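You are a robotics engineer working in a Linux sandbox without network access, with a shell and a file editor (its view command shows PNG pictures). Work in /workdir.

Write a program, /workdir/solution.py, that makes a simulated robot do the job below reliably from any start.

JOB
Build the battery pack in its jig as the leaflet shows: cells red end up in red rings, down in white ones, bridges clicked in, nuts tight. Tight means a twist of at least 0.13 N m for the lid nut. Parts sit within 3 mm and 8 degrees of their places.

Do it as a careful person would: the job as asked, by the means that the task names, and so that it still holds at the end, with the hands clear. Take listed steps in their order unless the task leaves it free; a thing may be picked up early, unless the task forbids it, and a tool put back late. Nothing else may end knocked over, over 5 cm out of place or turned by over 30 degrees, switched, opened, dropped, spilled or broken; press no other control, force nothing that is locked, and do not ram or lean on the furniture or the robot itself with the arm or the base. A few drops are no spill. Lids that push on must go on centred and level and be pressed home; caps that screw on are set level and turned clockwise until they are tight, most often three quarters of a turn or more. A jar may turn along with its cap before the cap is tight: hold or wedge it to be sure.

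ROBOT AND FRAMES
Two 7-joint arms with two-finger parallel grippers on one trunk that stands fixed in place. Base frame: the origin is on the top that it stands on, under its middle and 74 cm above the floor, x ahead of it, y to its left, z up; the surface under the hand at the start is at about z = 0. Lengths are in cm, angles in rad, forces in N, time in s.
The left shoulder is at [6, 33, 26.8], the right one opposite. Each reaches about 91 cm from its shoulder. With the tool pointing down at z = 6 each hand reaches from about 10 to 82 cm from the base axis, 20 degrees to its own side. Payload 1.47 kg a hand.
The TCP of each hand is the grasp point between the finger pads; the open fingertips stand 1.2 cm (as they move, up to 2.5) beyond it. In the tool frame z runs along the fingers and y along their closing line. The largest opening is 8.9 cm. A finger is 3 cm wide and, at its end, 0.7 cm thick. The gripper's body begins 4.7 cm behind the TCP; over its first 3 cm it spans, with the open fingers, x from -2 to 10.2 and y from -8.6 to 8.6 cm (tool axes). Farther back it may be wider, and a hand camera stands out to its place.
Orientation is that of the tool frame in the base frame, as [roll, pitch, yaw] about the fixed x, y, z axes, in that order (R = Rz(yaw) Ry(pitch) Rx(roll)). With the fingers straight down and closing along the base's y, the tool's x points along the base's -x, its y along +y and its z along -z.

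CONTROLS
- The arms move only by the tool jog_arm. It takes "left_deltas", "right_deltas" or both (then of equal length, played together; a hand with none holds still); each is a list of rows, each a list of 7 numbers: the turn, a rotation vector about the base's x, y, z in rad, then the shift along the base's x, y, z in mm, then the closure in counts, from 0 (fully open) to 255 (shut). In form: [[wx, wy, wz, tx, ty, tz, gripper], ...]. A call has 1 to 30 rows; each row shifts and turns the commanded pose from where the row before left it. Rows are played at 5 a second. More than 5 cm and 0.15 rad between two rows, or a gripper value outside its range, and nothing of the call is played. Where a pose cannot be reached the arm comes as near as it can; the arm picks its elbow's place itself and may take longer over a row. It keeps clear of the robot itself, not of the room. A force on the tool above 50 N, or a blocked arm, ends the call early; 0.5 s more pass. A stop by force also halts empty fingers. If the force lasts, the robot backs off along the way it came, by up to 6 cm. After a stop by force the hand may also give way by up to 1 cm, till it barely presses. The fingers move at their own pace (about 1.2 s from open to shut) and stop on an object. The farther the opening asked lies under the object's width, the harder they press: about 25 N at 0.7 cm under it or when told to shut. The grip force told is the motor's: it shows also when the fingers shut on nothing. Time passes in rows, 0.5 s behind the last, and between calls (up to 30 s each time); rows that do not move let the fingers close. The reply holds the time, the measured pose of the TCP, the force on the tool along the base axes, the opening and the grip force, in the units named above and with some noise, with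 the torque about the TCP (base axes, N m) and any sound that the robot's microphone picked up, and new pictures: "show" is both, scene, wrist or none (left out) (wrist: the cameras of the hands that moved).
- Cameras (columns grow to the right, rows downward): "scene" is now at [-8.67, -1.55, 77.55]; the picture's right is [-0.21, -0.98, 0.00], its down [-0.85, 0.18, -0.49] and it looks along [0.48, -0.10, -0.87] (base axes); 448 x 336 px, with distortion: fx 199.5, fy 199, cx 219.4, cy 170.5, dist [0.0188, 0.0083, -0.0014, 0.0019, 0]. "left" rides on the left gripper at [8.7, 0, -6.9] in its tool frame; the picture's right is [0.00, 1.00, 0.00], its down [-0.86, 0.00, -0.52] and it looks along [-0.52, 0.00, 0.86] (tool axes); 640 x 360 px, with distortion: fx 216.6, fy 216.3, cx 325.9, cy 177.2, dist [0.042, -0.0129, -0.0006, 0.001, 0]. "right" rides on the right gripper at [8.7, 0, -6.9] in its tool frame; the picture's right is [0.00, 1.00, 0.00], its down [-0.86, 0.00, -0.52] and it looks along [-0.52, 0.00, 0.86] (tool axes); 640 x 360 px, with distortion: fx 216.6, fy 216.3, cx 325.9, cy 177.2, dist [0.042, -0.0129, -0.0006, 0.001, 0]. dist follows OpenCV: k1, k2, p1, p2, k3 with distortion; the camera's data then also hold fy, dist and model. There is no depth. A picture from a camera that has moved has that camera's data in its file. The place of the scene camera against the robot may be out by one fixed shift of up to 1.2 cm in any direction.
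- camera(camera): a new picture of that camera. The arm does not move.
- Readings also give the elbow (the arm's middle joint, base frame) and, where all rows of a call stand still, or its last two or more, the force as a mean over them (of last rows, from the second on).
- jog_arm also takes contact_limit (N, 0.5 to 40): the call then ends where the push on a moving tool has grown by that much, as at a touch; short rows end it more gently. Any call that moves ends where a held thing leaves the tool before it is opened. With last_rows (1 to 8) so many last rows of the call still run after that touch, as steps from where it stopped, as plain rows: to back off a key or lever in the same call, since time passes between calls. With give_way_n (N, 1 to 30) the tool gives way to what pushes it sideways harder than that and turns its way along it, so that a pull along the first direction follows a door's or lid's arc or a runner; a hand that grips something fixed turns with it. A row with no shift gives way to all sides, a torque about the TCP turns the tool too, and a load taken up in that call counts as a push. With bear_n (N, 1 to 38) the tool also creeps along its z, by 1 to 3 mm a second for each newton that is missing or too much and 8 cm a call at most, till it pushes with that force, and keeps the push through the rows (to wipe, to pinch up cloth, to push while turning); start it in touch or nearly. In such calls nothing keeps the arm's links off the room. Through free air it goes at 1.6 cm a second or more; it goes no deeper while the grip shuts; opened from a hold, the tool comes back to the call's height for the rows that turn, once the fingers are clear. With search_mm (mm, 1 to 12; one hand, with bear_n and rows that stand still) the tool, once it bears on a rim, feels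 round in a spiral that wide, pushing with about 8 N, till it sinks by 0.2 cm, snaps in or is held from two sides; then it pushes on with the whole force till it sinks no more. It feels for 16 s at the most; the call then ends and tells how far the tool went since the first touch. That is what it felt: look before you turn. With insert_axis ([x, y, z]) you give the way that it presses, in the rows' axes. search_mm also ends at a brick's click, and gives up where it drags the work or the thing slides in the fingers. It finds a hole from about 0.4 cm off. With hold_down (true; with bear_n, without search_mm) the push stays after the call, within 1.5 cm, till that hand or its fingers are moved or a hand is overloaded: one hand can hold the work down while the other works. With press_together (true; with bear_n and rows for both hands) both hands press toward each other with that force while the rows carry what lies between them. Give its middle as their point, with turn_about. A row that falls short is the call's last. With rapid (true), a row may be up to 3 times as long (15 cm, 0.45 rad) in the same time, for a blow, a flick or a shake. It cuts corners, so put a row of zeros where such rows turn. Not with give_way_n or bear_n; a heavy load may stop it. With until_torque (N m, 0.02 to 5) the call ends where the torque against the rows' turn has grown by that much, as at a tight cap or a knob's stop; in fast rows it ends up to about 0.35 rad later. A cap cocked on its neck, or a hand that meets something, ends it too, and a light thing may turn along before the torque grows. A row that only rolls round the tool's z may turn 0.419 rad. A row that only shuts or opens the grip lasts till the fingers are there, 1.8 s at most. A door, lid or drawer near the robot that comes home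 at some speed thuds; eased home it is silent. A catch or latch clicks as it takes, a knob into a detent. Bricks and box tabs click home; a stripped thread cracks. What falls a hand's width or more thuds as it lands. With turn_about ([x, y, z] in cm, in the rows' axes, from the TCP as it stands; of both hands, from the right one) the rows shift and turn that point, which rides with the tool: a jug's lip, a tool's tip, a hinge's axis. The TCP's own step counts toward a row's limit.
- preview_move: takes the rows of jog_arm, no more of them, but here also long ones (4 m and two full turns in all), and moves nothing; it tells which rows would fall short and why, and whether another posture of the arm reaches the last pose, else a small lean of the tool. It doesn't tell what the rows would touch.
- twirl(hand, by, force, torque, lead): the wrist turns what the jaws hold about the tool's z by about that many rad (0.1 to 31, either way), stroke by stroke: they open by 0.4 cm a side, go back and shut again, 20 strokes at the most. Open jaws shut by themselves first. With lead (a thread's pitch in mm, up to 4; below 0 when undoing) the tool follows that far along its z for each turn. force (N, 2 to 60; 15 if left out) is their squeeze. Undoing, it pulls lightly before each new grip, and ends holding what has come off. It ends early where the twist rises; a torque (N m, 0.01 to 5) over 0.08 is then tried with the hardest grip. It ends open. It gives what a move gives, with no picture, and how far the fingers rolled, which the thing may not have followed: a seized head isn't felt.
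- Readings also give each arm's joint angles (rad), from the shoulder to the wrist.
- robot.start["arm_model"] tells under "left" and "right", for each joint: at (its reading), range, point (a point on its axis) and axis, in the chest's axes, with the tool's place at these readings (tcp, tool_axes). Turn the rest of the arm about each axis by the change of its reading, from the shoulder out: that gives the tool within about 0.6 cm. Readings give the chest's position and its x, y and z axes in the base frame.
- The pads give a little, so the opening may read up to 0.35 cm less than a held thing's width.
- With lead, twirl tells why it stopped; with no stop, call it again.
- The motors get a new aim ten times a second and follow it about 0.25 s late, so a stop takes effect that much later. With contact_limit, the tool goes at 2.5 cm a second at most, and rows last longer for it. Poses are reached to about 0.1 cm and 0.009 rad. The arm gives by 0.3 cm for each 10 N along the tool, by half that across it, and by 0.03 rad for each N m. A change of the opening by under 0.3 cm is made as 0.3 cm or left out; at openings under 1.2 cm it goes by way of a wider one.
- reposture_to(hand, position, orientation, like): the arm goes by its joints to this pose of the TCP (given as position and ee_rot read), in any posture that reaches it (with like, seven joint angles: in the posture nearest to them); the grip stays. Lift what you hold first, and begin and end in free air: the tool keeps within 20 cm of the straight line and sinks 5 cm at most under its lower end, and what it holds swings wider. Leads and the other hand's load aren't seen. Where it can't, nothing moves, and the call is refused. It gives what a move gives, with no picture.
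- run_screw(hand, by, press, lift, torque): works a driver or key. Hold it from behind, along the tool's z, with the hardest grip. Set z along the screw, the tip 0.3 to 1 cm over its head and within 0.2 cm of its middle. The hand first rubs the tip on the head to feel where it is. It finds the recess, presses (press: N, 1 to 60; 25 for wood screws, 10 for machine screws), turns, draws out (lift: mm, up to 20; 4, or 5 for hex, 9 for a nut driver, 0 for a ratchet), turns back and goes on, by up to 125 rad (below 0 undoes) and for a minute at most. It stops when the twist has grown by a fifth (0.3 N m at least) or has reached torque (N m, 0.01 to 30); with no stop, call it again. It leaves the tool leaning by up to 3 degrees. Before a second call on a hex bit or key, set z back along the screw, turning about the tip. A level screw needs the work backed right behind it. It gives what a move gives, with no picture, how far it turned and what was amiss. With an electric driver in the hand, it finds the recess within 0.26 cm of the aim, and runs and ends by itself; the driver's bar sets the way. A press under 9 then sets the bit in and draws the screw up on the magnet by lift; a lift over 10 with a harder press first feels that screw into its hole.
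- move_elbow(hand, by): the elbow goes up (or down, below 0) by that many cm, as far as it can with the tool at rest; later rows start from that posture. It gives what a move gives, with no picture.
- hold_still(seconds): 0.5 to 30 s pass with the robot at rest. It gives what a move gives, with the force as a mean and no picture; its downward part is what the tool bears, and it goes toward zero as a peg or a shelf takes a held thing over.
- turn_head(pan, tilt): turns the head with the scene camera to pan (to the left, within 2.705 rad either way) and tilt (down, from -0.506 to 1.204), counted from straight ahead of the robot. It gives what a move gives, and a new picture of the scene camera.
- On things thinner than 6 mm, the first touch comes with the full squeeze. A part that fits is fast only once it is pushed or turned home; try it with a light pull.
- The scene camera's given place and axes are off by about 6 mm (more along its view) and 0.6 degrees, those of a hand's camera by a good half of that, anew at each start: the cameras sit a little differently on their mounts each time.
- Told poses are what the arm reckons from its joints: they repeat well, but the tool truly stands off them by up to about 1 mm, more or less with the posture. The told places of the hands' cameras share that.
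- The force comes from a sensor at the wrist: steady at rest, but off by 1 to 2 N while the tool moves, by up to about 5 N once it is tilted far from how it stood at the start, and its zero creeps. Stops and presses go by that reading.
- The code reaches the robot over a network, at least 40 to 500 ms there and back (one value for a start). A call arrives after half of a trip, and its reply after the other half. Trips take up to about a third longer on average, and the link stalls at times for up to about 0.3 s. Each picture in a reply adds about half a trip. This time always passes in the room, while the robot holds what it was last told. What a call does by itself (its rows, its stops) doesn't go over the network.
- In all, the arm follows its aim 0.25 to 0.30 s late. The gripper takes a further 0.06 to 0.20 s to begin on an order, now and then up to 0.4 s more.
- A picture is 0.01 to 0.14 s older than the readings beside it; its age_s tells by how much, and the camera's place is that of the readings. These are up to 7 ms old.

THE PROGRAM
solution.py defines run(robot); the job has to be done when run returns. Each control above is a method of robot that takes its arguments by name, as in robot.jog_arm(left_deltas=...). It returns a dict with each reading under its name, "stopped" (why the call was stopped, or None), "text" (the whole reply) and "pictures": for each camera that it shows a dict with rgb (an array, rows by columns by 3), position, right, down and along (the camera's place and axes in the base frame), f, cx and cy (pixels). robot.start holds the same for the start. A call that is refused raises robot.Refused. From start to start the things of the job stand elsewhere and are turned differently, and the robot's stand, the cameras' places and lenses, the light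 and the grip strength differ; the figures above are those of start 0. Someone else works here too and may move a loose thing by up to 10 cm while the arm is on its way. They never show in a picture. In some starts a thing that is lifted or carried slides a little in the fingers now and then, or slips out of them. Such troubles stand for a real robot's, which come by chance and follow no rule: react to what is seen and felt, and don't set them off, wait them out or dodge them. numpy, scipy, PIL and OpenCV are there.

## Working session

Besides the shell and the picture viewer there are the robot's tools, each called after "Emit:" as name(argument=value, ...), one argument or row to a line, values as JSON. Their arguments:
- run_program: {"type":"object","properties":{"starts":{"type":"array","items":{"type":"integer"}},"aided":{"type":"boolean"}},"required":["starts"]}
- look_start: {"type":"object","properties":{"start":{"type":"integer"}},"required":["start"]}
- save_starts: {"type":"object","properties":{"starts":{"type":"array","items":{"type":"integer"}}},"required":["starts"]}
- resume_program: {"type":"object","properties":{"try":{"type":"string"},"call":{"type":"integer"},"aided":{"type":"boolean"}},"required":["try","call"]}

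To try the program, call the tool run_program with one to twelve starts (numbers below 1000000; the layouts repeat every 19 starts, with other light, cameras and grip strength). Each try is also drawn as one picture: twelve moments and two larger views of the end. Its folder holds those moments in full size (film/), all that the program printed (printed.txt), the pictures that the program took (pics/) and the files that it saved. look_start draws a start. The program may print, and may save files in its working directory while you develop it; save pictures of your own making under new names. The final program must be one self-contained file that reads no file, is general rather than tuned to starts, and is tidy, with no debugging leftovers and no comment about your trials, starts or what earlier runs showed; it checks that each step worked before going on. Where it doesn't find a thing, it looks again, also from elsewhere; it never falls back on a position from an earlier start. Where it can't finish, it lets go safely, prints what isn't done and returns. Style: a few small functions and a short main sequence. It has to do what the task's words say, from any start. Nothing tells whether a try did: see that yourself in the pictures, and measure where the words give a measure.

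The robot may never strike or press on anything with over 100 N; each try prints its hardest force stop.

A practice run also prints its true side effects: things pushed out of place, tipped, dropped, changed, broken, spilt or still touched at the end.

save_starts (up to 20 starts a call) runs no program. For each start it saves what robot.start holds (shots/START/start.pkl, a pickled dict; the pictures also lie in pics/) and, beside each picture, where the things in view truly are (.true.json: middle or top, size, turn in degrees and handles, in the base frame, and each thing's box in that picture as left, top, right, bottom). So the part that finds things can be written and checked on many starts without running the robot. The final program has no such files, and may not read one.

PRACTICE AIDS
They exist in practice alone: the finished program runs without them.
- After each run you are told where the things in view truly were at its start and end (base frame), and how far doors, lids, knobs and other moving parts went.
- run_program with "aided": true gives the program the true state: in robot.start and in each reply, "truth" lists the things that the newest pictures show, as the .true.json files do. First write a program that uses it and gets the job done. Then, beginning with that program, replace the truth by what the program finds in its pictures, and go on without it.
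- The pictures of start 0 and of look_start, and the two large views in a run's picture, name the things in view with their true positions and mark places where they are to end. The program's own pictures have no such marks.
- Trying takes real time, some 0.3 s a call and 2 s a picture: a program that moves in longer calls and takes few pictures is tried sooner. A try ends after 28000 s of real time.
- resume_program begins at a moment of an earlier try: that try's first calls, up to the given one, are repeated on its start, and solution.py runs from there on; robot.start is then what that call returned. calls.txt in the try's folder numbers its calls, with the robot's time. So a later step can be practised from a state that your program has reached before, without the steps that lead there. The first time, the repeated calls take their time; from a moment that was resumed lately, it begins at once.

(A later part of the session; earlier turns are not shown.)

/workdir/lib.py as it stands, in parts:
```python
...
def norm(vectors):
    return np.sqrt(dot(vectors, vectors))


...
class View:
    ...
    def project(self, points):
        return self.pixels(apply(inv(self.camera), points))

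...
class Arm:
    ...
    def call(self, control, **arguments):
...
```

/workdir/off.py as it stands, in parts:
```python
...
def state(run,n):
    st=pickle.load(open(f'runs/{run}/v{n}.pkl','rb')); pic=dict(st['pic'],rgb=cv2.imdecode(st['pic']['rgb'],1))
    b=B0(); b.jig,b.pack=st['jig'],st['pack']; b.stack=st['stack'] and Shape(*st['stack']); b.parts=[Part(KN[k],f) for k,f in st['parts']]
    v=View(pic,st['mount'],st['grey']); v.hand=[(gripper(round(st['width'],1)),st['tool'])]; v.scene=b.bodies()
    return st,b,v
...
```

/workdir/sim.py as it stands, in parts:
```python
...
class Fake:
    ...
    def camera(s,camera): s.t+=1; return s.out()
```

```bash
cd /workdir && cat src/20_things.py src/25_kinds.py; cat src/dev.py; cat lg.sh odd.sh
```

```text
# ---------------------------------------------------------------- the things of the job

COLOURS = dict(                  # of faces that look up, against the plate's grey
    orange=(1.57, 0.85, 0.39), blue=(0.46, 0.73, 1.17), brass=(1.3, 1.06, 0.62), teal=(0.48, 0.95, 0.91),
    red=(1.3, 0.54, 0.52), dark=(0.42, 0.41, 0.42), white=(1.46, 1.39, 1.3), yellow=(1.36, 1.1, 0.33),
    board=(0.29, 0.51, 0.75), mat=(0.62, 0.83, 1.07), plate=(1, 1, 1),
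    **dict.fromkeys(("metal", "steel", "unknown"), (np.nan,) * 3))

PLATE = 0.8                      # top of the jig's plate
ROD_TOP, RING_TOP = 10.7, 1.68   # in the pack's frame: x along the pack, z up from the plate
ENDS = (-5.22, 5.22)
POCKETS = [(x, y) for y in (-1.75, 1.75) for x in (-2.6, 0.0, 2.6)]
CUPS = [(x, y) for y in (-6.2, -0.7) for x in (-12.5, -17.0, -21.5)]


def lower_holder(ring_colours):
    rings = [(disc(colour, 1.26, 1.53, RING_TOP, *pocket), disc("dark", 0.96, RING_TOP, RING_TOP + 0.002, *pocket))
             for pocket, colour in zip(POCKETS, ring_colours)]
    return Shape(block("dark", 4.16, 3.03, 0, 1.53), block("dark", 6.24, 1.22, 0, 1.53),
                 *(disc("unknown", 0.2, 1.53, ROD_TOP, x) for x in ENDS), *itertools.chain(*rings))


PLATE_TOP = block("unknown", 29.93, 11.92, -0.01, 0, corner=0.8)
STANDS = [block("unknown", 0.4, 1.7, 0, 1.0, x, 0.8) for x in (13.2, 20.8)]
JIG = Shape(block("unknown", 6.65, 3.45, 0, 1.0), *(disc("unknown", 1.35, 0, 1.4, *cup) for cup in CUPS), *STANDS)
CELL = Shape(disc("teal", 0.9, 0, 5.35), disc("red", 0.9, 5.35, 6.43), disc("unknown", 0.43, 6.43, 6.5),
             disc("unknown", 0.8, -0.002, 0))
UPPER = Shape(block("dark", 4.1, 3.0, 0, 1.4), block("dark", 6.2, 1.2, 0, 1.4),
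              *(disc("dark", 0.77, 1.4, 2.5, x) for x in ENDS),
              *(disc("unknown", 0.24, 2.5, 2.502, x) for x in ENDS),
              *(disc("unknown", 0.37, 1.4, 1.402, *pocket) for pocket in POCKETS),
              *(disc("unknown", 1.0, -0.002, 0, *pocket) for pocket in POCKETS))
BRIDGE = Shape(block("orange", 2.48, 0.7, 0.58, 1.4, corner=0.2), block("metal", 2.48, 0.7, 0.578, 0.58, corner=0.2),
               block("metal", 2.38, 0.6, 0.4, 0.578, corner=0.3),
               *(disc("steel", 0.38, 0, 0.4, x) for x in (-1.75, 1.75)), spacing=0.2)
BOARD = Shape(block("board", 6.1, 2.0, 0, 0.18, corner=0.3), block("yellow", 1.08, 0.69, 0.18, 2.2, x=1.2, corner=0.15),
              *(disc("unknown", 0.25, z, z + 0.002, x) for x in ENDS for z in (-0.002, 0.18)))
LID = Shape(block("white", 6.33, 2.81, 0.15, 1.4, corner=0.6),
            block("yellow", 1.74, 1.26, 1.4, 1.402, x=-2.0), block("unknown", 1.1, 0.78, 1.4, 1.402, x=1.22, corner=0.2),
            *(disc("unknown", 0.25, 1.4, 1.402, x) for x in ENDS), *(disc("white", 0.6, 0, 0.15, x) for x in ENDS))
NUT = Shape(disc("blue", 1.08, 0.45, 1.29), disc("metal", 0.7, 0, 0.45), disc("brass", 0.7, -0.002, 0),
            disc("unknown", 0.23, 1.29, 1.292), disc("unknown", 0.3, -0.004, -0.002), spacing=0.15)


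def tip_reach(width):
    """How far the fingertips stand beyond the TCP at an opening."""
    return np.sqrt(5.5 ** 2 - (width / 2 - 0.85) ** 2) - 2.96


@functools.cache
def gripper(width):
    """The hand at an opening, in the tool frame."""
    tip, gap = tip_reach(width), width / 2
    fingers = [part for side in (-1, 1) for part in (
        block("dark", 1.5, 0.35, tip - 4.2, tip, y=side * (gap + 0.35)),
        block("dark", 0.95, 0.62, tip - 4.6, tip - 1.0, y=side * (gap + 0.62)),
        block("dark", 1.4, 1.0, tip - 6.0, tip - 4.0, y=side * (gap + 1.1)),
        block("dark", 1.2, 2.2, -8.5, tip - 5.6, y=side * (gap * 0.7 + 3.6)))]
    return Shape(*fingers, block("white", 3.0, 5.5, -10, -4.7, corner=1), block("white", 4.2, 5.5, -28, -9, corner=3),
                 block("dark", 1.5, 2.0, -13.2, -8.3, x=-4.6), block("dark", 3.0, 1.5, -12, -7.5, x=5.5),
                 block("dark", 1.5, 2.6, -10, -5.5, x=8.8))


# ---------------------------------------------------------------- the sorts of parts, and how they can be held

UP, ROUND, OVER, ASIDE, FLAT = (pose(rot(turn * np.pi)) for turn in (0 * Z, Z, X, X / 2, Y / 2))
HEELED, PITCHED = pose(rot(X * 0.82)), OVER @ pose(rot(Y * 0.31))
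SPINS = [spin(step * np.pi / 12) for step in range(24)]
SLIDES = (0, -0.9, 0.9)

Grasp = collections.namedtuple("Grasp", "cost frame width")


def pinches(width, centre, depths, steps, slides=SLIDES, yaws=(0,), cost=0.0, end=UP):
    """Grasps across a width of a part, leaning from its top by up to so many steps of 15 degrees."""
    tilts = np.arange(-steps, steps + 1) * np.pi / 12
    return [Grasp(cost + abs(tilt) + 2 * abs(slide) + 3 * (1 - depth / depths[0]),
                  end @ shift(centre) @ spin(yaw) @ pose(DOWN @ rot(Y * tilt))
                  @ shift([slide, 0, depth - tip_reach(width)]), width)
            for yaw, tilt, slide, depth in itertools.product(yaws, tilts, slides, depths)]


def from_below(width, along, level):
    """Grasps of a part that lies upside down, toward either end, which leave its middle free for the other hand."""
    return [grasp for x in (-along, along)
            for grasp in pinches(width, (x, 0, -level), (0.5, 0.2), 2, (0,), (0, np.pi), cost=6, end=OVER)]


def grounded(shape, frame):
    """The pose moved up or down until the shape just touches the level zero."""
    return raised(frame, -apply(frame, shape.skin(0.2))[:, 2].min())


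class Kind:
    """A sort of part.

    rests: the ways it can lie, each with the colours that then give it away; turns: the turns that leave it the same;
    rim: how far above its seat it may catch.
    """

    def __init__(self, name, count, shape, rests, turns, rim, grasps):
        self.name, self.count, self.shape, self.rim = name, count, shape, rim
        self.rests = [grounded(shape, rest @ shift(-shape.middles[0])) for rest, *_ in rests]
        self.keys = [colours for _, *colours in rests]
        self.turns = np.array(turns)
        self.grasps = sorted(grasps, key=lambda grasp: grasp.cost)


class Part:
    """A loose part, where it was last seen and the views that were taken while it lay there."""

    def __init__(self, kind, frame, views=()):
        self.kind, self.frame, self.views = kind, frame, collections.deque(views, 16)
        self.laid = not views    # by the robot itself, at a good place

    @property
    def middle(self):
        return apply(self.frame, self.kind.shape.middle)


CELLS = Kind("cell", 6, CELL, [(rest, "teal", "red") for rest in (UP, OVER, FLAT, inv(FLAT))],
             SPINS, 1.3, [grasp for end in (UP, raised(OVER, 6.5))
                          for grasp in pinches(1.8, (0, 0, 5.2), (1.3, 0.5), 6, end=end)
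                          + pinches(1.8, (0, 0, 5.5), (0.2,), 2, cost=3, end=end)])
UPPERS = Kind("upper holder", 1, UPPER, [(UP, "dark"), (OVER, "dark")], (UP, ROUND), 4.8,
              pinches(6.05, (0, 0, 0.8), (0.55, 0.3), 2) + from_below(6.05, 2.8, 0.6)
              + pinches(1.54, (ENDS[0], 0, 2), (0.35,), 1, (0,), np.arange(4) * np.pi / 2, cost=6))
BRIDGES = Kind("bridge", 3, BRIDGE, [(rest, "orange") for rest in (UP, OVER, ASIDE, inv(ASIDE), HEELED, inv(HEELED))],
               (UP, ROUND), 0.5, pinches(1.4, (0, 0, 1), (0.32, 0.1, -0.12), 12)
               + pinches(4.96, (0, 0, 1), (0.32, 0.1, -0.12), 12, (*SLIDES, -1.25, 1.25), (np.pi / 2,), cost=2)
               + pinches(4.96, (0, 0, 0.4), (0.1,), 2, yaws=(np.pi / 2,), cost=6, end=raised(ASIDE, 1)))
BOARDS = Kind("board", 1, BOARD, [(UP, "board", "yellow"), (ROUND, "board", "yellow"), (OVER, "board"),
                                  (PITCHED, "board"), (ROUND @ PITCHED, "board")], (UP,), 2.3,
              pinches(1.4, (1.2, 0, 1.4), (0.8, 0.4), 3, yaws=(0, np.pi))
              + pinches(2.2, (1.2, 0, 1.4), (0.8, 0.4), 3, yaws=(-np.pi / 2, np.pi / 2), cost=2)
              + from_below(4.0, 3.2, 0.1))
LIDS = Kind("lid", 1, LID, [(UP, "white", "yellow"), (ROUND, "white", "yellow"), (OVER, "white")], (UP,), 2.1,
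            pinches(5.6, (0, 0, 0.8), (0.55, 0.3), 2, (*SLIDES, -2.5, 2.5), (0, np.pi)) + from_below(5.6, 3.2, 0.6))
NUTS = Kind("nut", 2, NUT, [(UP, "blue"), (OVER, "brass"), (ASIDE, "blue"), (inv(ASIDE), "blue")], SPINS, 0.7,
            pinches(2.18, (0, 0, 0.87), (0.5, 0.25, 0.1), 6)
            + pinches(1.4, (0, 0, -0.2), (0.15,), 0, slides=(0,), cost=6, end=OVER)
            + pinches(1.4, (0, -1.15, 0), (0.4,), 0, slides=(0,), yaws=(-np.pi / 2, np.pi / 2), cost=6, end=ASIDE))
KINDS = (UPPERS, LIDS, BOARDS, CELLS, BRIDGES, NUTS)


import pickle, time, traceback
np.set_printoptions(precision=2, suppress=True, linewidth=200)
DEV = dict(bench=None, n=0, skip_nuts=SKIP)
def log(*a):
    b = DEV['bench']
    with open('log.txt', 'a') as f: print(f"{b.arms[0].readings['clock']:6.1f} #{DEV['n']}", *a, file=f)
NAMES = {CELLS: 'pack cell', UPPERS: 'upper cell holder', BRIDGES: 'contact bridge', BOARDS: 'protection board', LIDS: 'pack lid', NUTS: 'lid nut'}
def vs_truth(kind, frame):
    m = apply(frame, kind.shape.middle); T = DEV['bench'].arms[0].readings.get('truth') or []
    T = [t for t in T if t['name'] == NAMES[kind]]; s = f"{kind.name} {m} t{np.degrees(angle(frame[:3,2],Z)):.0f} y{np.degrees(heading(frame[:3,0])):.1f}"
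    if T:
        t = min(T, key=lambda t: norm(m - t['centre'])); s += f" err {m - t['centre']} t{t['tilt']} y{t['yaw']}"
    return s
def wrap(name, after=None, before=None):
    f = globals()[name]
    def g(*a, **k):
        pre = before(*a, **k) if before else None
        try: r = f(*a, **k)
        except Trouble as e:
            log(name, 'TROUBLE', e); raise
        if after: after(r, pre, *a, **k)
        return r
    globals()[name] = g
_call = Arm.call
def call(self, control, **k):
    DEV['n'] += 1; r = _call(self, control, **k); h = [l for l in r['text'].splitlines() if l.startswith('heard') or 'since the first' in l]
    with open('replies.txt', 'a') as f: print(f"#{DEV['n']}", self.side, control, {a: (len(b) if 'deltas' in a else b) for a, b in k.items()}, r['text'], file=f)
    if r.get('stopped') or h or control in ('reposture_to', 'twirl'):
        h += [l for l in r['text'].splitlines() if 'rolled' in l]
        log('   ', self.side, control, {a: b for a, b in k.items() if a in ('contact_limit', 'bear_n', 'search_mm')}, str(r.get('stopped'))[:70], *h, self.tool[:3, 3], 'F', self.read('ft_force'), 'w', self.width)
    return r
Arm.call = call
_init = Bench.__init__
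def init(self, robot): _init(self, robot); DEV['bench'] = self
Bench.__init__ = init
def keep(view, _, bench, arm):
    st = dict(pic=arm.readings['pictures'][arm.side], mount=arm.mount, grey=view.grey, tool=arm.tool, width=arm.width, side=arm.side, jig=bench.jig, pack=bench.pack,
              stack=bench.stack and bench.stack.solids, parts=[(p.kind.name, p.frame) for p in bench.parts], load=arm.load and (arm.load.kind.name, arm.load.frame), truth=arm.readings.get('truth'))
    st['pic'] = dict(st['pic'], rgb=cv2.imencode('.jpg', st['pic']['rgb'], [1, 97, cv2.IMWRITE_JPEG_SAMPLING_FACTOR, cv2.IMWRITE_JPEG_SAMPLING_FACTOR_444])[1])
    pickle.dump(st, open(f"v{DEV['n']}.pkl", 'wb'))
wrap('picture', keep)
_fit, _col = fit, colouring
def fit(*a, **k):
    r = _fit(*a, **k); DEV['sup'] = DEV.get('sup', [])[-3:] + [round(r[1], 2)]; return r
def colouring(*a, **k):
    DEV['col'] = _col(*a, **k); return DEV['col']
def lean(T): return round(np.degrees(angle(T[:3, 2], -Z)))
def desc(m): return m and f"{m.arm.side} cost {m.cost:.1f} g{m.grasp.cost:.1f} w{m.grasp.width} lean {lean(m.part.frame@m.turn@m.grasp.frame)},{lean(m.goal@m.grasp.frame)} yaw {np.degrees(heading((m.part.frame@m.turn@m.grasp.frame)[:3,0])):.0f},{np.degrees(heading((m.goal@m.grasp.frame)[:3,0])):.0f} from {m.part.middle}"
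wrap('calibrate', lambda r, _, b, arm, v: log('calibrate', arm.side, r, b.pack[:2, 3], f'{np.degrees(heading(b.pack[:3,0])):.2f}', arm.mount[:3, 3], np.degrees(rotvec(arm.mount[:3, :3]))))
wrap('spot', lambda r, old, b, v: [log('spot', len(v), 'missing', [k.name for k in KINDS if b.missing(k)])] + [log('   new', vs_truth(p.kind, p.frame).split(' err')[0]) for p in b.parts if p not in old], lambda b, v: list(b.parts))
wrap('plan', lambda r, *a: log('plan', desc(r)))
wrap('plan_handover', lambda r, *a: log('plan_handover', desc(r[0])))
wrap('refresh', lambda r, old, b, arm, p: log('refresh', r, np.round(offset(old, p.frame), 2), DEV['sup'], vs_truth(p.kind, p.frame)), lambda b, arm, p: p.frame)
wrap('grip', lambda r, _, arm, *a: log('grip', arm.width))
wrap('inspect', lambda r, old, b, arm: log('inspect', (arm.load.frame - old)[:3, 3], np.degrees(rotvec(arm.load.frame[:3, :3] @ old[:3, :3].T)), DEV['sup'], vs_truth(arm.load.kind, arm.held)), lambda b, arm: arm.load.frame)
wrap('line_up', lambda r, old, b, arm, seat: log('line_up pack', b.pack[:2, 3], f'{np.degrees(heading(b.pack[:3,0])):.2f}', DEV['sup'][-1], 'resid', (arm.held - b.pack @ seat)[:2, 3]), lambda b, arm, seat: b.pack)
wrap('lower', lambda r, *a: log(f'lower {r:.2f}'))
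wrap('seated', lambda r, _, b, v, kind, seat: log('SEATED', r, DEV['sup'][-1], round(DEV['col'], 2), vs_truth(kind, b.pack @ seat)))
for name in ('set_down', 'hand_over', 'recover', 'search', 'press_in', 'tighten', 'regain', 'try_nut'): wrap(name, before=lambda *a, name=name: log(name))
wrap('attempt'); wrap('travel')
if DEV['skip_nuts']:
    _seats = seats
    def seats(c): return _seats(c)[:-2]
_run = run
def run(robot):
    t0 = time.time()
    try: _run(robot)
    except Exception: log(traceback.format_exc()); print(traceback.format_exc()[-600:])
    print('real', round(time.time() - t0), 'built', len(DEV['bench'].built))
wrap('load_borne', lambda r, *a: log(f'borne {r:.2f}'))
wrap('press_in', lambda r, *a: log('press_in', r))
wrap('lead_in', lambda r, _, b, arm, seat, *a, **k: log('lead_in', r, f'{above_seat(b, arm, seat):.2f}', arm.read('ft_force')))

import os, re, random
START = int(re.search(r'start(\d+)', os.getcwd())[1]) if 'start' in os.getcwd() else 0
if 1000 <= START < 2000:
    RNG = random.Random(START); _play = Arm.play; DEV['drop'] = None; DEV['dropped'] = -1
    def arm_drop(r, _, arm, kind, *a):
        n = len(DEV['bench'].built)
        DEV['drop'] = RNG.randint(2, 26) if DEV['dropped'] != n and RNG.random() < (0.12 if kind is CELLS else 0.35 if kind is BRIDGES else 0.8) else None
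    wrap('grip', arm_drop)
    def play(self, steps, show='none', **o):
        steps = list(steps)
        if self.load and DEV['drop'] is not None and not self.other.load:
            if o: DEV['drop'] = None
            elif DEV['drop'] < len(steps):
                k, DEV['drop'], DEV['dropped'] = DEV['drop'], None, len(DEV['bench'].built)
                if k: _play(self, steps[:k])
                log('CHAOS drop', self.load.kind.name, apply(self.held, self.load.kind.shape.middle))
                self.aim_width(self.width + 0.6); _play(self, (steps[k:] + [np.zeros(6)] * 3)[:3]); self.aim_width(0); _play(self, [np.zeros(6)] * 2)
                return 'the held thing left the tool'
            else: DEV['drop'] -= len(steps)
        return _play(self, steps, show, **o)
    Arm.play = play
#!/bin/bash
# lg.sh run [awk-range]
grep -v "   new \| spot " runs/$1/log.txt | sed 's/the force on the tool changed by as m[a-z ]*/TOUCH /; s/stopped in row [0-9]* ([a-z]* hand): //; s/jog_arm //; s/it sank and bears again, or is held from [a-z ]*first touch/SANK/; s/contact_limit/cl/; s/  */ /g' | cut -c1-170
#!/bin/bash
./lg.sh $1 | grep -v "lead_in\|lower \|line_up\|grip \|plan None\|recover\|regain\|search$\|calibrate" | cut -c1-140 | grep -v "cl': 6.3\|cl': 2.8\|cl': 4}\|SEATED True\|reposture_to {\|snap\|attempt TROUBLE.*held\|travel TROUBLE.*held\|borne\|set_down$\|thud" | awk '!(/refresh True/ && / t(0|180) y.* t(0|180) y/) && !(/inspect/ && /t([01]|179|180) y.* t([012]|179|180) y/) && !(/plan (left|right)/ && /lean (0,0|15,15)/)' | sed 's/SEATED False \([0-9.]* [0-9.]*\).*/unseated \1/; s/\[[0-9., ]*\] \(cell\|bridge\|nut\|lid\|board\|upper\)/\1/'
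```

```bash
cd /workdir && ./lg.sh 022_start1050 | tail -50
```

```text
1367.9 #352 recover
1374.3 #353 regain
1402.7 #360 SEATED False 0.2 0.02 lid [33.57 -9.47 10.1 ] t0 y-89.9 err [ 8.97 -0.17 8.6 ] t180 y-84.0
1402.7 #360 search
1443.9 #367 right reposture_to {} None [45.35 -9.31 22.47] F [ 0.2 0.8 -0.3] w 8.88
1484.6 #373 attempt TROUBLE no lid was found
1484.6 #373 recover
1490.7 #374 regain
1519.4 #381 SEATED False 0.2 0.02 lid [33.57 -9.47 10.1 ] t0 y-89.9 err [ 8.97 -0.17 8.6 ] t180 y-84.0
1519.4 #381 search
1548.9 #386 right reposture_to {} None [ 8.72 -9.36 22.52] F [0.3 0.2 0.6] w 8.88
1590.6 #394 right reposture_to {} None [ 25.73 -29.31 22.14] F [ 0.5 0.6 -0.1] w 8.88
1602.8 #396 attempt TROUBLE no lid was found
1602.8 #396 recover
1609.2 #397 regain
1636.3 #404 right reposture_to {} None [27.98 -9.43 23.18] F [ 0.8 -0.4 1. ] w 8.88
1638.0 #405 SEATED False 0.2 0.02 lid [33.57 -9.47 10.1 ] t0 y-89.9 err [ 8.97 -0.17 8.6 ] t180 y-84.0
1638.0 #405 search
1667.1 #410 right reposture_to {} None [ 8.7 -9.3 22.52] F [-0.1 0. 1. ] w 8.88
1709.8 #418 right reposture_to {} None [ 25.69 -29.33 22.15] F [0.9 0.5 0. ] w 8.88
1722.0 #420 attempt TROUBLE no lid was found
1722.0 #420 recover
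1728.2 #421 regain
1755.3 #428 right reposture_to {} None [28.05 -9.45 23.14] F [ 0.2 -0.1 1.2] w 8.88
1757.0 #429 SEATED False 0.21 0.02 lid [33.57 -9.47 10.1 ] t0 y-89.9 err [ 8.97 -0.17 8.6 ] t180 y-84.0
1757.0 #429 search
1785.8 #434 right reposture_to {} None [ 8.7 -9.36 22.52] F [0.1 0. 1. ] w 8.88
1830.2 #442 right reposture_to {} None [ 25.74 -29.36 22.16] F [ 0.6 0.3 -0.2] w 8.88
1841.6 #444 plan None
1841.6 #444 plan None
1841.6 #444 plan_handover None
1841.6 #444 plan None
1841.6 #444 attempt TROUBLE there is no way to take the lid
1841.6 #444 recover
1849.0 #445 regain
1860.7 #448 right reposture_to {} None [19.03 -9.36 21.2 ] F [-0.4 -0.1 1.1] w 8.88
1878.9 #453 SEATED False 0.21 0.02 lid [33.57 -9.47 10.1 ] t0 y-89.9 err [ 8.97 -0.17 8.6 ] t180 y-84.0
1878.9 #453 search
1907.8 #458 right reposture_to {} None [ 8.71 -9.3 22.5 ] F [-0.3 -0.1 1. ] w 8.88
1952.2 #466 right reposture_to {} None [ 25.69 -29.31 22.17] F [ 0. 0.4 -0.3] w 8.88
1964.2 #468 attempt TROUBLE no lid was found
1964.2 #468 recover
1968.8 #469 regain
1980.6 #472 right reposture_to {} None [19. -9.33 21.19] F [-0.5 -0.4 1.2] w 8.88
1998.8 #477 SEATED False 0.21 0.02 lid [33.57 -9.47 10.1 ] t0 y-89.9 err [ 8.97 -0.17 8.6 ] t180 y-84.0
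1998.8 #477 search
2027.0 #482 right reposture_to {} None [ 8.71 -9.38 22.47] F [-0.4 -0.1 1.2] w 8.88
2070.6 #490 right reposture_to {} None [ 25.71 -29.32 22.15] F [0.3 0.2 0.3] w 8.88
2082.5 #492 attempt TROUBLE no lid was found
2082.5 #492 recover
```

```bash
cd /workdir && ./lg.sh 022_start1050 | grep -n "CHAOS\|TROUBLE" | head -30; ./lg.sh 022_start1050 | awk '$1>1050 && $1<1370' | head -60; cat off.py; cat t35.py
```

```text
78: 325.8 #109 CHAOS drop bridge [33.48 -6.71 14.21]
79: 328.8 #111 line_up TROUBLE the held thing left the tool
80: 328.8 #111 attempt TROUBLE the held thing left the tool
112: 456.0 #159 CHAOS drop board [ 34.35 -26.26 4.9 ]
113: 459.0 #161 travel TROUBLE the held thing left the tool
114: 459.0 #161 line_up TROUBLE the held thing left the tool
115: 459.0 #161 attempt TROUBLE the held thing left the tool
134: 562.5 #191 CHAOS drop lid [30.21 -9.46 14.37]
135: 565.7 #193 line_up TROUBLE the held thing left the tool
136: 565.7 #193 attempt TROUBLE the held thing left the tool
143: 685.0 #218 attempt TROUBLE no lid was found
150: 799.1 #241 attempt TROUBLE no lid was found
156: 911.6 #262 attempt TROUBLE no lid was found
163:1025.9 #285 attempt TROUBLE no lid was found
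170:1140.2 #308 attempt TROUBLE no lid was found
177:1253.5 #331 attempt TROUBLE no lid was found
183:1367.9 #352 attempt TROUBLE no lid was found
189:1484.6 #373 attempt TROUBLE no lid was found
196:1602.8 #396 attempt TROUBLE no lid was found
204:1722.0 #420 attempt TROUBLE no lid was found
216:1841.6 #444 attempt TROUBLE there is no way to take the lid
224:1964.2 #468 attempt TROUBLE no lid was found
232:2082.5 #492 attempt TROUBLE no lid was found
1061.9 #295 SEATED False 0.19 0.02 lid [33.57 -9.47 10.1 ] t0 y-89.9 err [ 8.97 -0.17 8.6 ] t180 y-84.0
1061.9 #295 search
1101.2 #302 right reposture_to {} None [45.31 -9.34 22.53] F [ 0.5 0.6 -0.1] w 8.88
1140.2 #308 attempt TROUBLE no lid was found
1140.2 #308 recover
1145.0 #309 regain
1149.6 #311 right reposture_to {} None [39.2 -9.55 21.22] F [-0.1 0.7 0.1] w 8.88
1175.1 #318 SEATED False 0.18 0.02 lid [33.57 -9.47 10.1 ] t0 y-89.9 err [ 8.97 -0.17 8.6 ] t180 y-84.0
1175.1 #318 search
1214.4 #325 right reposture_to {} None [45.3 -9.37 22.53] F [ 0.5 0.3 -0.1] w 8.88
1253.5 #331 attempt TROUBLE no lid was found
1253.5 #331 recover
1259.3 #332 regain
1287.8 #339 SEATED False 0.2 0.02 lid [33.57 -9.47 10.1 ] t0 y-89.9 err [ 8.97 -0.17 8.6 ] t180 y-84.0
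1287.8 #339 search
1327.9 #346 right reposture_to {} None [45.35 -9.29 22.5 ] F [-0.1 0.7 -0.3] w 8.88
1367.9 #352 attempt TROUBLE no lid was found
1367.9 #352 recover
from lib import *
import pickle
np.set_printoptions(precision=3,suppress=True,linewidth=200)
def draw(items,out,cols=4,sc=3,half=70):
    """items: list of (view,[(shape,frame)],label)"""
    ims=[]
    for view,bodies,label in items:
        c=view.project(apply(bodies[0][1],bodies[0][0].middle)); 
        cs=view.project(apply(bodies[0][1],list(itertools.product(*zip(bodies[0][0].low,bodies[0][0].high)))))
        h=float(np.clip(abs(cs-c).max()*1.15,22,170)); S=half*sc/h
        M=np.array([[-S,0,half*sc+S*c[0]],[0,-S,half*sc+S*c[1]]])
        im=cv2.warpAffine(np.clip(view.rgb[:,:,::-1],0,255).astype('u1'),M,(2*half*sc,2*half*sc),flags=cv2.INTER_CUBIC)
        for shape,frame in bodies:
            for p in visible_edges(shape,view,frame)[1]:
                q=M@np.r_[p,1]; cv2.circle(im,(int(q[0]*16),int(q[1]*16)),12,(0,255,0),-1,cv2.LINE_AA,4)
        cv2.putText(im,str(label),(3,14),0,.5,(0,255,255),1); ims.append(im)
    while len(ims)%cols: ims.append(np.zeros_like(ims[0]))
    cv2.imwrite(out,np.vstack([np.hstack(ims[i:i+cols]) for i in range(0,len(ims),cols)]))
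def load(run): return pickle.load(open(f'runs/{run}/shots.pkl','rb'))
def grey_of(view,L):
    g=np.mgrid[-11:11.1:1,-29:29.1:1].reshape(2,-1).T; P=np.c_[g+L,np.full(len(g),.8)]; ok=view.sees(P)
    view.grey=np.ones(3)
    view.grey=np.median(view.colour_at(view.project(P[ok])),0) if ok.sum()>30 else np.full(3,138.)
def tool_of(shot,side=None):
    side=side or shot['cam']; st=shot['st']
    return pose(Rotation.from_euler('xyz',st[side+'_ee_rot']).as_matrix(),st[side+'_position'])
def mkview(shot,x,L):
    v=View(shot['pic'],pose(rot(x[3:6]),x[:3])); v.hand=[(gripper(shot['st'][shot['cam']+'_gripper_width']),tool_of(shot))]; grey_of(v,L); return v
def dims_report(shape,obs,reach=2):
    """obs: list of (views,frame). Jointly re-fit poses and per-solid dims (linear), print corrections."""
    nS=len(shape.solids); rows=[];rhs=[];w=[];col={}
    for k,(views,frame) in enumerate(obs):
        for v in views:
            P,found,n,merit=matches(shape,v,frame,reach)
            if not len(P): continue
            eye=apply(inv(frame),v.camera[:3,3]); AP,AT,own=shape.rims(eye)
            j=[int(np.argmin(norm(AP-p))) for p in P]; own=own[j]; T=AT[j]
            px=v.project(apply(frame,P)); J=np.stack([((v.project(apply(frame,P+1e-3*e))-px)*n).sum(1)/1e-3 for e in np.eye(3)],1)
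            for p,t,o,Jr,r,m in zip(P,T,own,J,((found-px)*n).sum(1),merit):
                a=np.zeros(nS*6+6*len(obs)); d=shape.dims[o]; s=np.sign(p[:2]-d[:2]); rad=d[4]==d[2]==d[3]
                a[o*6:o*6+2]=Jr[:2]
                if rad: a[o*6+2]=Jr[:2]@unit(p[:2]-d[:2])
                else: a[o*6+2:o*6+4]=Jr[:2]*s
                if abs(t[2])<.5: a[o*6+(5 if abs(p[2]-d[6])<1e-6 else 4)]=Jr[2]
                a[nS*6+6*k:nS*6+6*k+6]=np.r_[Jr,np.cross(p,Jr)]
                rows.append(a);rhs.append(r);w.append(m)
            for cs,sg in zip(visible_edges(shape,v,frame)[3:],(-1,1)):
                c=v.colour_at(found+sg*2.2*n)
                for name in set(cs): col.setdefault(name,[]).append(c[cs==name])
    A=np.array(rows);b=np.array(rhs);w=np.array(w);x=np.zeros(A.shape[1]); pr=np.r_[np.tile([.1,.1,.3,.3,.3,.3],nS),np.tile([.3,.3,.02,.003,.003,.02],len(obs))]
    for sc in (1,.7,.5,.5):
        ww=w/(1+((A@x-b)/sc)**2)**2; H=A.T@(ww[:,None]*A)+np.diag(pr**-2.)*.1; x=np.linalg.solve(H,A.T@(ww*b))
    sd=np.sqrt(np.diag(np.linalg.inv(H))*.1)
    for o,s in enumerate(shape.solids):
        d=shape.dims[o][[0,1,2,3,5,6]]+x[o*6:o*6+6]
        print('  ',s[0].ljust(7),' '.join(f'{v:6.2f}' if e<.06 else '   -  ' for v,e in zip(d,sd[o*6:o*6+6])))
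    print('   rms',np.median(abs(A@x-b)).round(2),{str(k):np.median(np.vstack(c),0).round(2).tolist() for k,c in col.items() if k!='unknown'})
def draw_matches(items,out,cols=4,S0=300,reach=2):
    ims=[]
    for view,shape,frame,label in items:
        c=view.project(apply(frame,shape.middle)); cs=view.project(apply(frame,list(itertools.product(*zip(shape.low,shape.high)))))
        h=float(np.clip(abs(cs-c).max()*1.1,15,200)); S=S0/2/h; M=np.array([[-S,0,S0/2+S*c[0]],[0,-S,S0/2+S*c[1]]])
        im=cv2.warpAffine(np.clip(view.rgb[:,:,::-1],0,255).astype('u1'),M,(S0,S0),flags=cv2.INTER_CUBIC)
        P,found,n,merit=matches(shape,view,frame,reach)
        for p,f,m in zip(view.project(apply(frame,P)),found,merit):
            q,r=(M@np.r_[p,1]*16).astype(int),(M@np.r_[f,1]*16).astype(int); k=min(m/.3,1); col=(0,int(255*k),int(255*(1-k)))
            cv2.line(im,tuple(q),tuple(r),col,1,cv2.LINE_AA,4); cv2.circle(im,tuple(q),20,col,-1,cv2.LINE_AA,4)
        cv2.putText(im,str(label),(3,14),0,.5,(0,255,255),1); ims.append(im)
    while len(ims)%cols: ims.append(np.zeros_like(ims[0]))
    cv2.imwrite(out,np.vstack([np.hstack(ims[i:i+cols]) for i in range(0,len(ims),cols)]))
KN={k.name:k for k in KINDS}
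NAMES = {CELLS: 'pack cell', UPPERS: 'upper cell holder', BRIDGES: 'contact bridge', BOARDS: 'protection board', LIDS: 'pack lid', NUTS: 'lid nut'}
class B0(Bench):
    def __init__(s): s.built=[]; s.lost=[]
def state(run,n):
    st=pickle.load(open(f'runs/{run}/v{n}.pkl','rb')); pic=dict(st['pic'],rgb=cv2.imdecode(st['pic']['rgb'],1))
    b=B0(); b.jig,b.pack=st['jig'],st['pack']; b.stack=st['stack'] and Shape(*st['stack']); b.parts=[Part(KN[k],f) for k,f in st['parts']]
    v=View(pic,st['mount'],st['grey']); v.hand=[(gripper(round(st['width'],1)),st['tool'])]; v.scene=b.bodies()
    return st,b,v
def nearest_part(b,st): return min(b.parts,key=lambda p:norm((p.middle-st['tool'][:3,3])[:2]))
def true_of(st,kind,frame):
    m=apply(frame,kind.shape.middle); T=[t for t in st['truth'] or [] if t['name']==NAMES[kind]]
    return min(T,key=lambda t:norm(m-t['centre'])) if T else None
def matches(shape,v,frame,reach):
    P,n,o,m=match_edges(shape,v,frame,reach); k=(m*np.exp(-.5*(o/reach)**2)).argmax(1); r=np.arange(len(P))
    return P,v.project(apply(frame,P))+o[r,k][:,None]*n,n,m[r,k]
"""t35 run:call ... : nearest part crop"""
from off import *
import sys
ims=[]
for a in sys.argv[1:]:
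    run,n=a.split(':'); st,b,v=state(run,int(n)); p=nearest_part(b,st) if not st['load'] else Part(KN[st['load'][0]],st['tool']@st['load'][1]); t=true_of(st,p.kind,p.frame)
    c=v.project(np.array([t['centre']],float))[0]; d=norm(v.camera[:3,3]-t['centre']); h=np.clip(p.kind.shape.radius*216/d*1.25,25,150); S=120/h
    im=cv2.warpAffine(np.clip(v.rgb[:,:,::-1],0,255).astype('u1'),np.array([[-S,0,120+S*c[0]],[0,-S,120+S*c[1]]]),(240,240),flags=cv2.INTER_CUBIC); cv2.putText(im,f"{n} t{t['tilt']}",(3,14),0,.5,(0,255,255),1); ims.append(im)
while len(ims)%4: ims.append(np.zeros_like(ims[0]))
cv2.imwrite('v/a.png',np.vstack([np.hstack(ims[i:i+4]) for i in range(0,len(ims),4)]))
```

```bash
cd /workdir && cat > t54.py <<'EOF'
"""t54 run name half call... : crop round the true place of a named thing nearest to a point; usage: t54 run x,y,z half calls..."""
from off import *
import sys
run=sys.argv[1]; P=np.array([float(x) for x in sys.argv[2].split(',')]); half=float(sys.argv[3]); ims=[]
for n in sys.argv[4:]:
    st,b,v=state(run,int(n))
    c=v.project(P[None])[0]; d=norm(v.camera[:3,3]-P); h=np.clip(half*216/d,25,190); S=150/h
    im=cv2.warpAffine(np.clip(v.rgb[:,:,::-1],0,255).astype('u1'),np.array([[-S,0,150+S*c[0]],[0,-S,150+S*c[1]]]),(300,300),flags=cv2.INTER_CUBIC); cv2.putText(im,f"{n}",(3,14),0,.5,(0,255,255),1); ims.append(im)
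while len(ims)%4: ims.append(np.zeros_like(ims[0]))
cv2.imwrite('v/a.png',np.vstack([np.hstack(ims[i:i+4]) for i in range(0,len(ims),4)]))
EOF
ls runs/022_start1050/v19*.pkl runs/022_start1050/v20*.pkl; OMP_NUM_THREADS=1 python3 t54.py 022_start1050 24.6,-9.3,1.5 10 $(ls runs/022_start1050/v19[4-9].pkl runs/022_start1050/v20[0-3].pkl | sed 's/.*\/v//; s/.pkl//' | head -4)
```

```text
runs/022_start1050/v19.pkl
runs/022_start1050/v190.pkl
runs/022_start1050/v197.pkl
runs/022_start1050/v199.pkl
runs/022_start1050/v201.pkl
runs/022_start1050/v203.pkl
runs/022_start1050/v204.pkl
runs/022_start1050/v206.pkl
runs/022_start1050/v209.pkl
```

View /workdir/v/a.png

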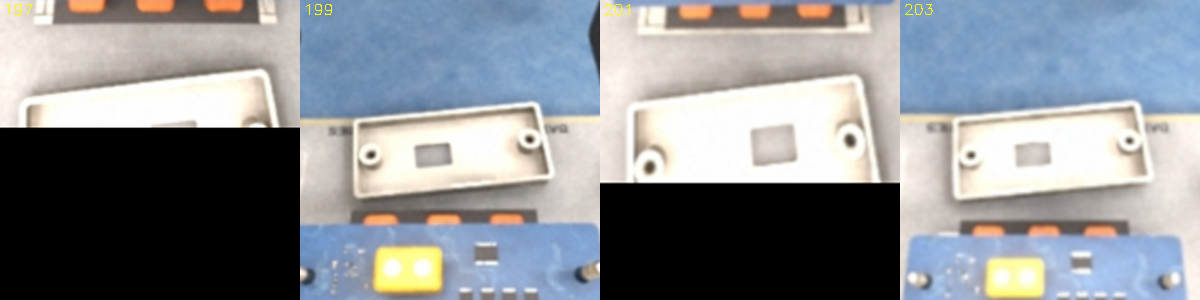

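```bash
cd /workdir && cat src/30_vision.py | sed -n 1,244p
```

```text
# ---------------------------------------------------------------- seeing

def tone(rgb):
    """Two hue figures and the brightness of colours that are told relative to the jig's grey."""
    return np.log(np.asarray(rgb, "f4") + 0.06) @ np.array([[1, 0, 1 / 3], [-1, -1, 1 / 3], [0, 1, 1 / 3]], "f4")


TONES = {name: tone(rgb) for name, rgb in COLOURS.items()}
SCATTER = np.vstack([np.zeros(9), np.random.default_rng(0).normal(size=(39, 9))])


def likeness(tones, ideal):
    """How well tones match ideal ones, from 0 to 1, allowing for shade and for paler or deeper hues."""
    red, blue, light = np.moveaxis(ideal.astype("f4") + 1e-4, -1, 0)
    depth = np.hypot(red, blue)
    redder, bluer, lighter = tones[..., 0] - red, tones[..., 1] - blue, tones[..., 2] - light
    along = (redder * red + bluer * blue) / depth / np.maximum(0.05 + 0.28 * depth, 0.12)
    across = (redder * blue - bluer * red) / depth / (0.12 + 0.08 * depth)
    return np.exp(-0.5 * (along ** 2 + across ** 2 + (lighter / (0.3 + 0.15 * (light < -0.6))) ** 2))


def paint(shape, frame, solids, faces):
    """The tones that faces of a posed shape should have: darker the less they look up, nan if unknown."""
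    shade = 0.55 * (1 - np.clip(shape.FACES @ frame[2, :3], 0, 1))[faces] * (solids >= 0)
    return np.array([TONES[colour] for colour in shape.colours])[solids] - np.outer(shade, Z)


class View:
    """A picture with its camera's pose and the bodies that may hide things in it."""

    def __init__(self, picture, mount=np.eye(4), grey=None):
        axes = np.column_stack([picture[name] for name in ("right", "down", "along")])
        self.told = pose(rot(rotvec(axes)), picture["position"])
        self.camera = self.told @ mount
        self.focal = np.array([picture["f"], picture.get("fy", picture["f"])])
        self.centre = np.array([picture["cx"], picture["cy"]])
        self.lens = np.array(picture.get("dist", np.zeros(5)), float)
        self.rgb = cv2.GaussianBlur(np.asarray(picture["rgb"], "f4"), (0, 0), 0.6)
        self.size = np.array(self.rgb.shape[1::-1])
        self.grey = np.full(3, 138.0) if grey is None else grey
        self.hand = []
        self.scene = []

    def pixels(self, points):
        """Pixels of points that are given in the camera's frame."""
        x, y = (np.clip(points[..., axis] / np.maximum(points[..., 2], 1e-3), -2, 2) for axis in (0, 1))
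        k1, k2, p1, p2, k3 = self.lens
        square = np.minimum(x * x + y * y, 3.5)
        swell = 1 + square * (k1 + square * (k2 + square * k3)) + 2 * (p2 * x + p1 * y)
        return np.stack([x * swell + square * p2, y * swell + square * p1], -1) * self.focal + self.centre

    def project(self, points):
        return self.pixels(apply(inv(self.camera), points))

    def rays(self, pixels):
        """Directions in the base frame in which pixels look."""
        points = np.c_[(pixels - self.centre) / self.focal, np.ones(len(pixels))]
        for _ in range(5):
            points[:, :2] += (pixels - self.pixels(points)) / self.focal
        return unit(points) @ self.camera[:3, :3].T

    def shows(self, pixels, margin=3):
        return ((pixels > margin) & (pixels < self.size - 1 - margin)).all(-1)

    def colour_at(self, pixels):
        grid = np.asarray(pixels, "f4").reshape(-1, pixels.shape[-2], 2)
        found = cv2.remap(self.rgb, grid, None, cv2.INTER_LINEAR, borderMode=cv2.BORDER_REPLICATE)
        return found.reshape(*pixels.shape[:-1], 3) / self.grey.astype("f4")

    def depth(self, rays, bodies):
        """How far each ray runs before it meets one of the bodies."""
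        nearest = np.full(len(rays), np.inf)
        for shape, frame in bodies:
            sight = apply(frame, shape.middle) - self.camera[:3, 3]
            close = sight @ sight - (rays @ sight) ** 2 < shape.radius ** 2
            if close.any():
                eye = apply(inv(frame), self.camera[:3, 3])
                nearest[close] = np.minimum(nearest[close], shape.cast(eye, rays[close] @ frame[:3, :3])[0])
        return nearest

    def balance(self, points):
        """Takes the plate's grey from those of the points that show it."""
        pixels = self.project(points)
        colours = self.colour_at(pixels)[self.shows(pixels)] * self.grey
        tones = tone(colours / 138)
        plain = (norm(tones[:, :2]) < 0.25) & (tones[:, 2] > -0.55)
        if plain.sum() > 40:
            self.grey = np.median(colours[plain], 0)

    def unexplained(self, colour):
        """Two layers: how well each pixel matches the colour, and whether it is free of known bodies."""
        free = np.ones(self.rgb.shape[:2], "u1")
        for index, (shape, frame) in enumerate(self.hand + self.scene):
            for name, dims, (ring, _) in zip(shape.colours, shape.dims, shape.outlines):
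                points = apply(inv(self.camera) @ frame, np.vstack([ring + Z * level for level in dims[5:]]))
                if (index < len(self.hand) or name == colour) and points[:, 2].min() > 0.5:
                    cv2.fillConvexPoly(free, cv2.convexHull(self.pixels(points).round().astype("i4")), 0)
        free = cv2.erode(free, np.ones((3, 3), "u1"))
        tones = tone(self.rgb / self.grey)
        shades = (0, 0.6) if colour in ("teal", "red", "orange", "brass") else (0,)
        match = np.max([likeness(tones, TONES[colour] - shade * Z) for shade in shades], 0)
        match *= match > np.maximum(likeness(tones, TONES["mat"]), likeness(tones, TONES["plate"] - 0.1 * Z))
        return np.dstack([match * free, free]).astype("f4")

    def sees(self, points, slack=0.25):
        """Which points lie in the picture with nothing known in front of them."""
        sight = points - self.camera[:3, 3]
        free = self.depth(unit(sight), self.hand + self.scene) > norm(sight) - slack
        return free & self.shows(self.project(points))


def visible_edges(shape, view, frame):
    """Edge points of a posed shape that show in a view, their normals there and the tones to each side."""
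    eye = apply(inv(frame), view.camera[:3, 3])
    points, tangents, owner = shape.rims(eye)
    sight, distance = unit(points - eye), norm(points - eye)
    across = unit(np.cross(sight, tangents)) / view.focal[0]
    rays = np.vstack([sight + across * step for step in (-2.2, -0.7, 0.7, 2.2)])
    depths, solids, faces = (found.reshape(4, -1) for found in shape.cast(eye, rays))
    colour, capped = shape.colours[solids], faces >= 16
    crease = (capped[1] != capped[2]) & (capped[0] == capped[1]) & (capped[2] == capped[3])
    crease &= (colour[0] == colour[1]) & (colour[2] == colour[3]) & (colour[1] != "unknown")
    keep = ((colour[1] != colour[2]) | crease) & (solids[1:3] == owner).any(0)
    keep &= ((solids == owner) | (depths > distance - 0.35))[1:3].all(0)
    points, tangents, across = points[keep], tangents[keep], across[keep] * distance[keep, None]
    pixels = view.project(apply(frame, points))
    along = unit(view.project(apply(frame, points + 0.01 * tangents)) - pixels)
    normals = along[:, ::-1] * [1, -1]
    normals *= np.sign(((view.project(apply(frame, points + across)) - pixels) * normals).sum(1))[:, None]
    free = view.sees(apply(frame, np.vstack([points - 2 * across, points + 2 * across]))).reshape(2, -1).all(0)
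    before, after = (paint(shape, frame, solids[side], faces[side])[keep][free] for side in (1, 2))
    return points[free], pixels[free], normals[free], before, after


def match_edges(shape, view, frame, reach):
    """Visible edge points, their normals in the picture, and how far along these edges show, with what merit."""
    points, pixels, normals, before, after = visible_edges(shape, view, frame)
    if not len(points):
        return points, normals, np.zeros((0, 3)), np.zeros((0, 3))
    steps = np.arange(-2 * reach - 4, 2 * reach + 5) / 2
    line, along = pixels[:, None] + steps[:, None] * normals[:, None], normals[:, None, ::-1] * [1, -1]
    profile = sum(view.colour_at(line + side * along) for side in (-1, 0, 1)) / 3
    tones, roots = tone(profile), np.sqrt(profile)
    slope, sharp = norm(roots[:, 5:-3] - roots[:, 3:-5]), norm(profile[:, 5:-3] - profile[:, 3:-5])
    merit = slope / (slope + 0.08) * np.pad((slope[:, 1:-1] >= slope[:, :-2]) & (slope[:, 1:-1] > slope[:, 2:]),
                                            ((0, 0), (1, 1)))
    shadow = np.concatenate([(tones[:, 2 * reach] - before)[:, 2], (tones[:, -1 - 2 * reach] - after)[:, 2]])
    shadow = np.clip(np.median([0, *shadow[np.isfinite(shadow)]]), -0.6, 0.1) * Z
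    for ideal, own, other in ((before, tones[:, :-8], tones[:, 8:]), (after, tones[:, 8:], tones[:, :-8])):
        here, there = (likeness(side - shadow, ideal[:, None]) for side in (own, other))
        merit *= np.nan_to_num((0.1 + 0.9 * np.sqrt(here)) * np.clip(1 + 2 * (here - there), 0.1, 1), nan=1.0)
    best = np.argsort(-merit[:, 1:-1], axis=1)[:, :3] + 1
    left, middle, right = (np.take_along_axis(sharp, best + step, 1) for step in (-1, 0, 1))
    fine = np.clip(0.5 * (left - right) / np.minimum(left - 2 * middle + right, -1e-6), -1, 1)
    return points, normals, steps[best + 4] + fine / 2, np.take_along_axis(merit, best, 1)


def consensus(slopes, offsets, merits, numbers, reach):
    """The change of the numbers that brings the most edge points onto edges, and the share of them that it does.

    The numbers count in their spreads. Several first guesses are refined side by side.
    """
    guesses = SCATTER[:len(SCATTER) if reach > 2 else 1, :len(numbers)]
    changes = guesses / np.hypot(1, norm(slopes.T) / np.sqrt(len(slopes)) * 2.5 / reach)
    for scale in np.linspace(max(1, reach / 4), max(0.4, reach / 8), 6):
        weights = merits / (1 + ((offsets - (changes @ slopes.T)[..., None]) / scale) ** 2) ** 2
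        stiffness = (slopes.T * weights.sum(2)[:, None]) @ slopes + np.eye(len(numbers))
        changes = np.linalg.solve(stiffness, (dot(weights, offsets) @ slopes - numbers)[..., None])[..., 0]
    hits = (np.minimum(merits / 0.3, 1) * np.exp(-0.5 * (offsets - (changes @ slopes.T)[..., None]) ** 2)).max(2)
    best = np.argmax(hits.sum(1) - dot(numbers + changes, numbers + changes))
    return changes[best], float(hits[best].mean())


def adjust(shape, views, place, spread, reaches):
    """Fits numbers to the pictures. place(numbers) gives the shape's pose and each view's camera."""
    def positions(numbers):
        frame, cameras = place(numbers @ steps)
        return np.concatenate([dot(view.pixels(apply(inv(camera) @ frame, points)), normals)
                               for view, camera, (points, normals, _, _) in zip(views, cameras, matches)])

    steps = np.diag(spread)[np.flatnonzero(spread)]
    numbers, support = np.zeros(len(steps)), 0.0
    for reach in reaches:
        frame, cameras = place(numbers @ steps)
        for view, camera in zip(views, cameras):
            view.camera = camera
        matches = [match_edges(shape, view, frame, reach) for view in views]
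        offsets, merits = (np.vstack(column) for column in list(zip(*matches))[2:])
        if len(merits) < 8:
            return numbers @ steps, 0.0
        here = positions(numbers)
        slopes = np.array([positions(numbers + step) - here for step in np.eye(len(steps)) / 100]).T * 100
        change, support = consensus(slopes, offsets, merits, numbers, reach)
        numbers += change
    return numbers @ steps, support


def fit(shape, views, frame, spread, reaches=(6, 3, 2), axes=np.eye(3)):
    """The pose near frame that the pictures show, and the share of its edges that they bear out.

    The spread tells how freely it may shift along and turn about each of the axes.
    """
    def place(numbers):
        step = np.r_[axes @ numbers[:3], axes @ numbers[3:]]
        return nudged(frame, step, apply(frame, shape.middle)), [view.camera for view in views]

    numbers, support = adjust(shape, views, place, spread, reaches)
    return place(numbers)[0], support


def standing_out(tones, ideal, table):
    """How well tones match ideal ones and differ from those of the table round them, in whose shade they may lie."""
    if len(table) < 10:
        return likeness(tones, ideal)
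    table = np.median(table, 0)
    shade = np.clip(table[2] - TONES["mat" if table[1] > 0.12 else "plate"][2], -0.8, 0) * Z
    return np.maximum(likeness(tones, ideal), likeness(tones, ideal + shade)) * (1 - likeness(tones, table) ** 2)


def colouring(shape, views, frame):
    """How well the pictures show each of the shape's main colours at a pose, from 0 to 1. Steel shows by its glint."""
    matches, colours = [np.zeros(0)], [[]]
    for view in views:
        corners = view.project(apply(frame, list(itertools.product(*zip(shape.low, shape.high)))))
        low, high = np.maximum(corners.min(0) - 2, 2), np.minimum(corners.max(0) + 2, view.size - 3)
        if (high - low).min() < 2:
            continue
        step = max(1.0, np.sqrt(np.prod(high - low) / 1500))
        grid = np.mgrid[low[0]:high[0]:step, low[1]:high[1]:step].T
        rays, rgb = view.rays(grid.reshape(-1, 2)), view.colour_at(grid)
        distance, solids, faces = shape.cast(apply(inv(frame), view.camera[:3, 3]), rays @ frame[:3, :3])
        tones, others = tone(rgb).reshape(-1, 3), view.depth(rays, view.hand + view.scene)
        match = standing_out(tones, paint(shape, frame, solids, faces), tones[np.isinf(np.minimum(distance, others))])
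        span = int(0.55 * view.focal[0] / step / norm(view.camera[:3, 3] - frame[:3, 3])) * 2 + 3
        glints = cv2.morphologyEx(rgb.min(2), cv2.MORPH_TOPHAT, np.ones((span, span))).ravel()
        match = np.where(shape.colours[solids] == "steel", 2 * glints, match)
        seen = (others > distance - 0.25) & np.isfinite(match)
        matches.append(np.minimum(match[seen] / 0.3, 1))
        colours.append(shape.colours[solids[seen]])
    matches, colours = np.concatenate(matches), np.concatenate(colours)
    shares = [matches[colours == colour].mean() for colour in set(colours) if np.mean(colours == colour) > 0.06]
    return float(np.prod(shares) ** (1 / len(shares))) if len(matches) > 20 else 0.0
```

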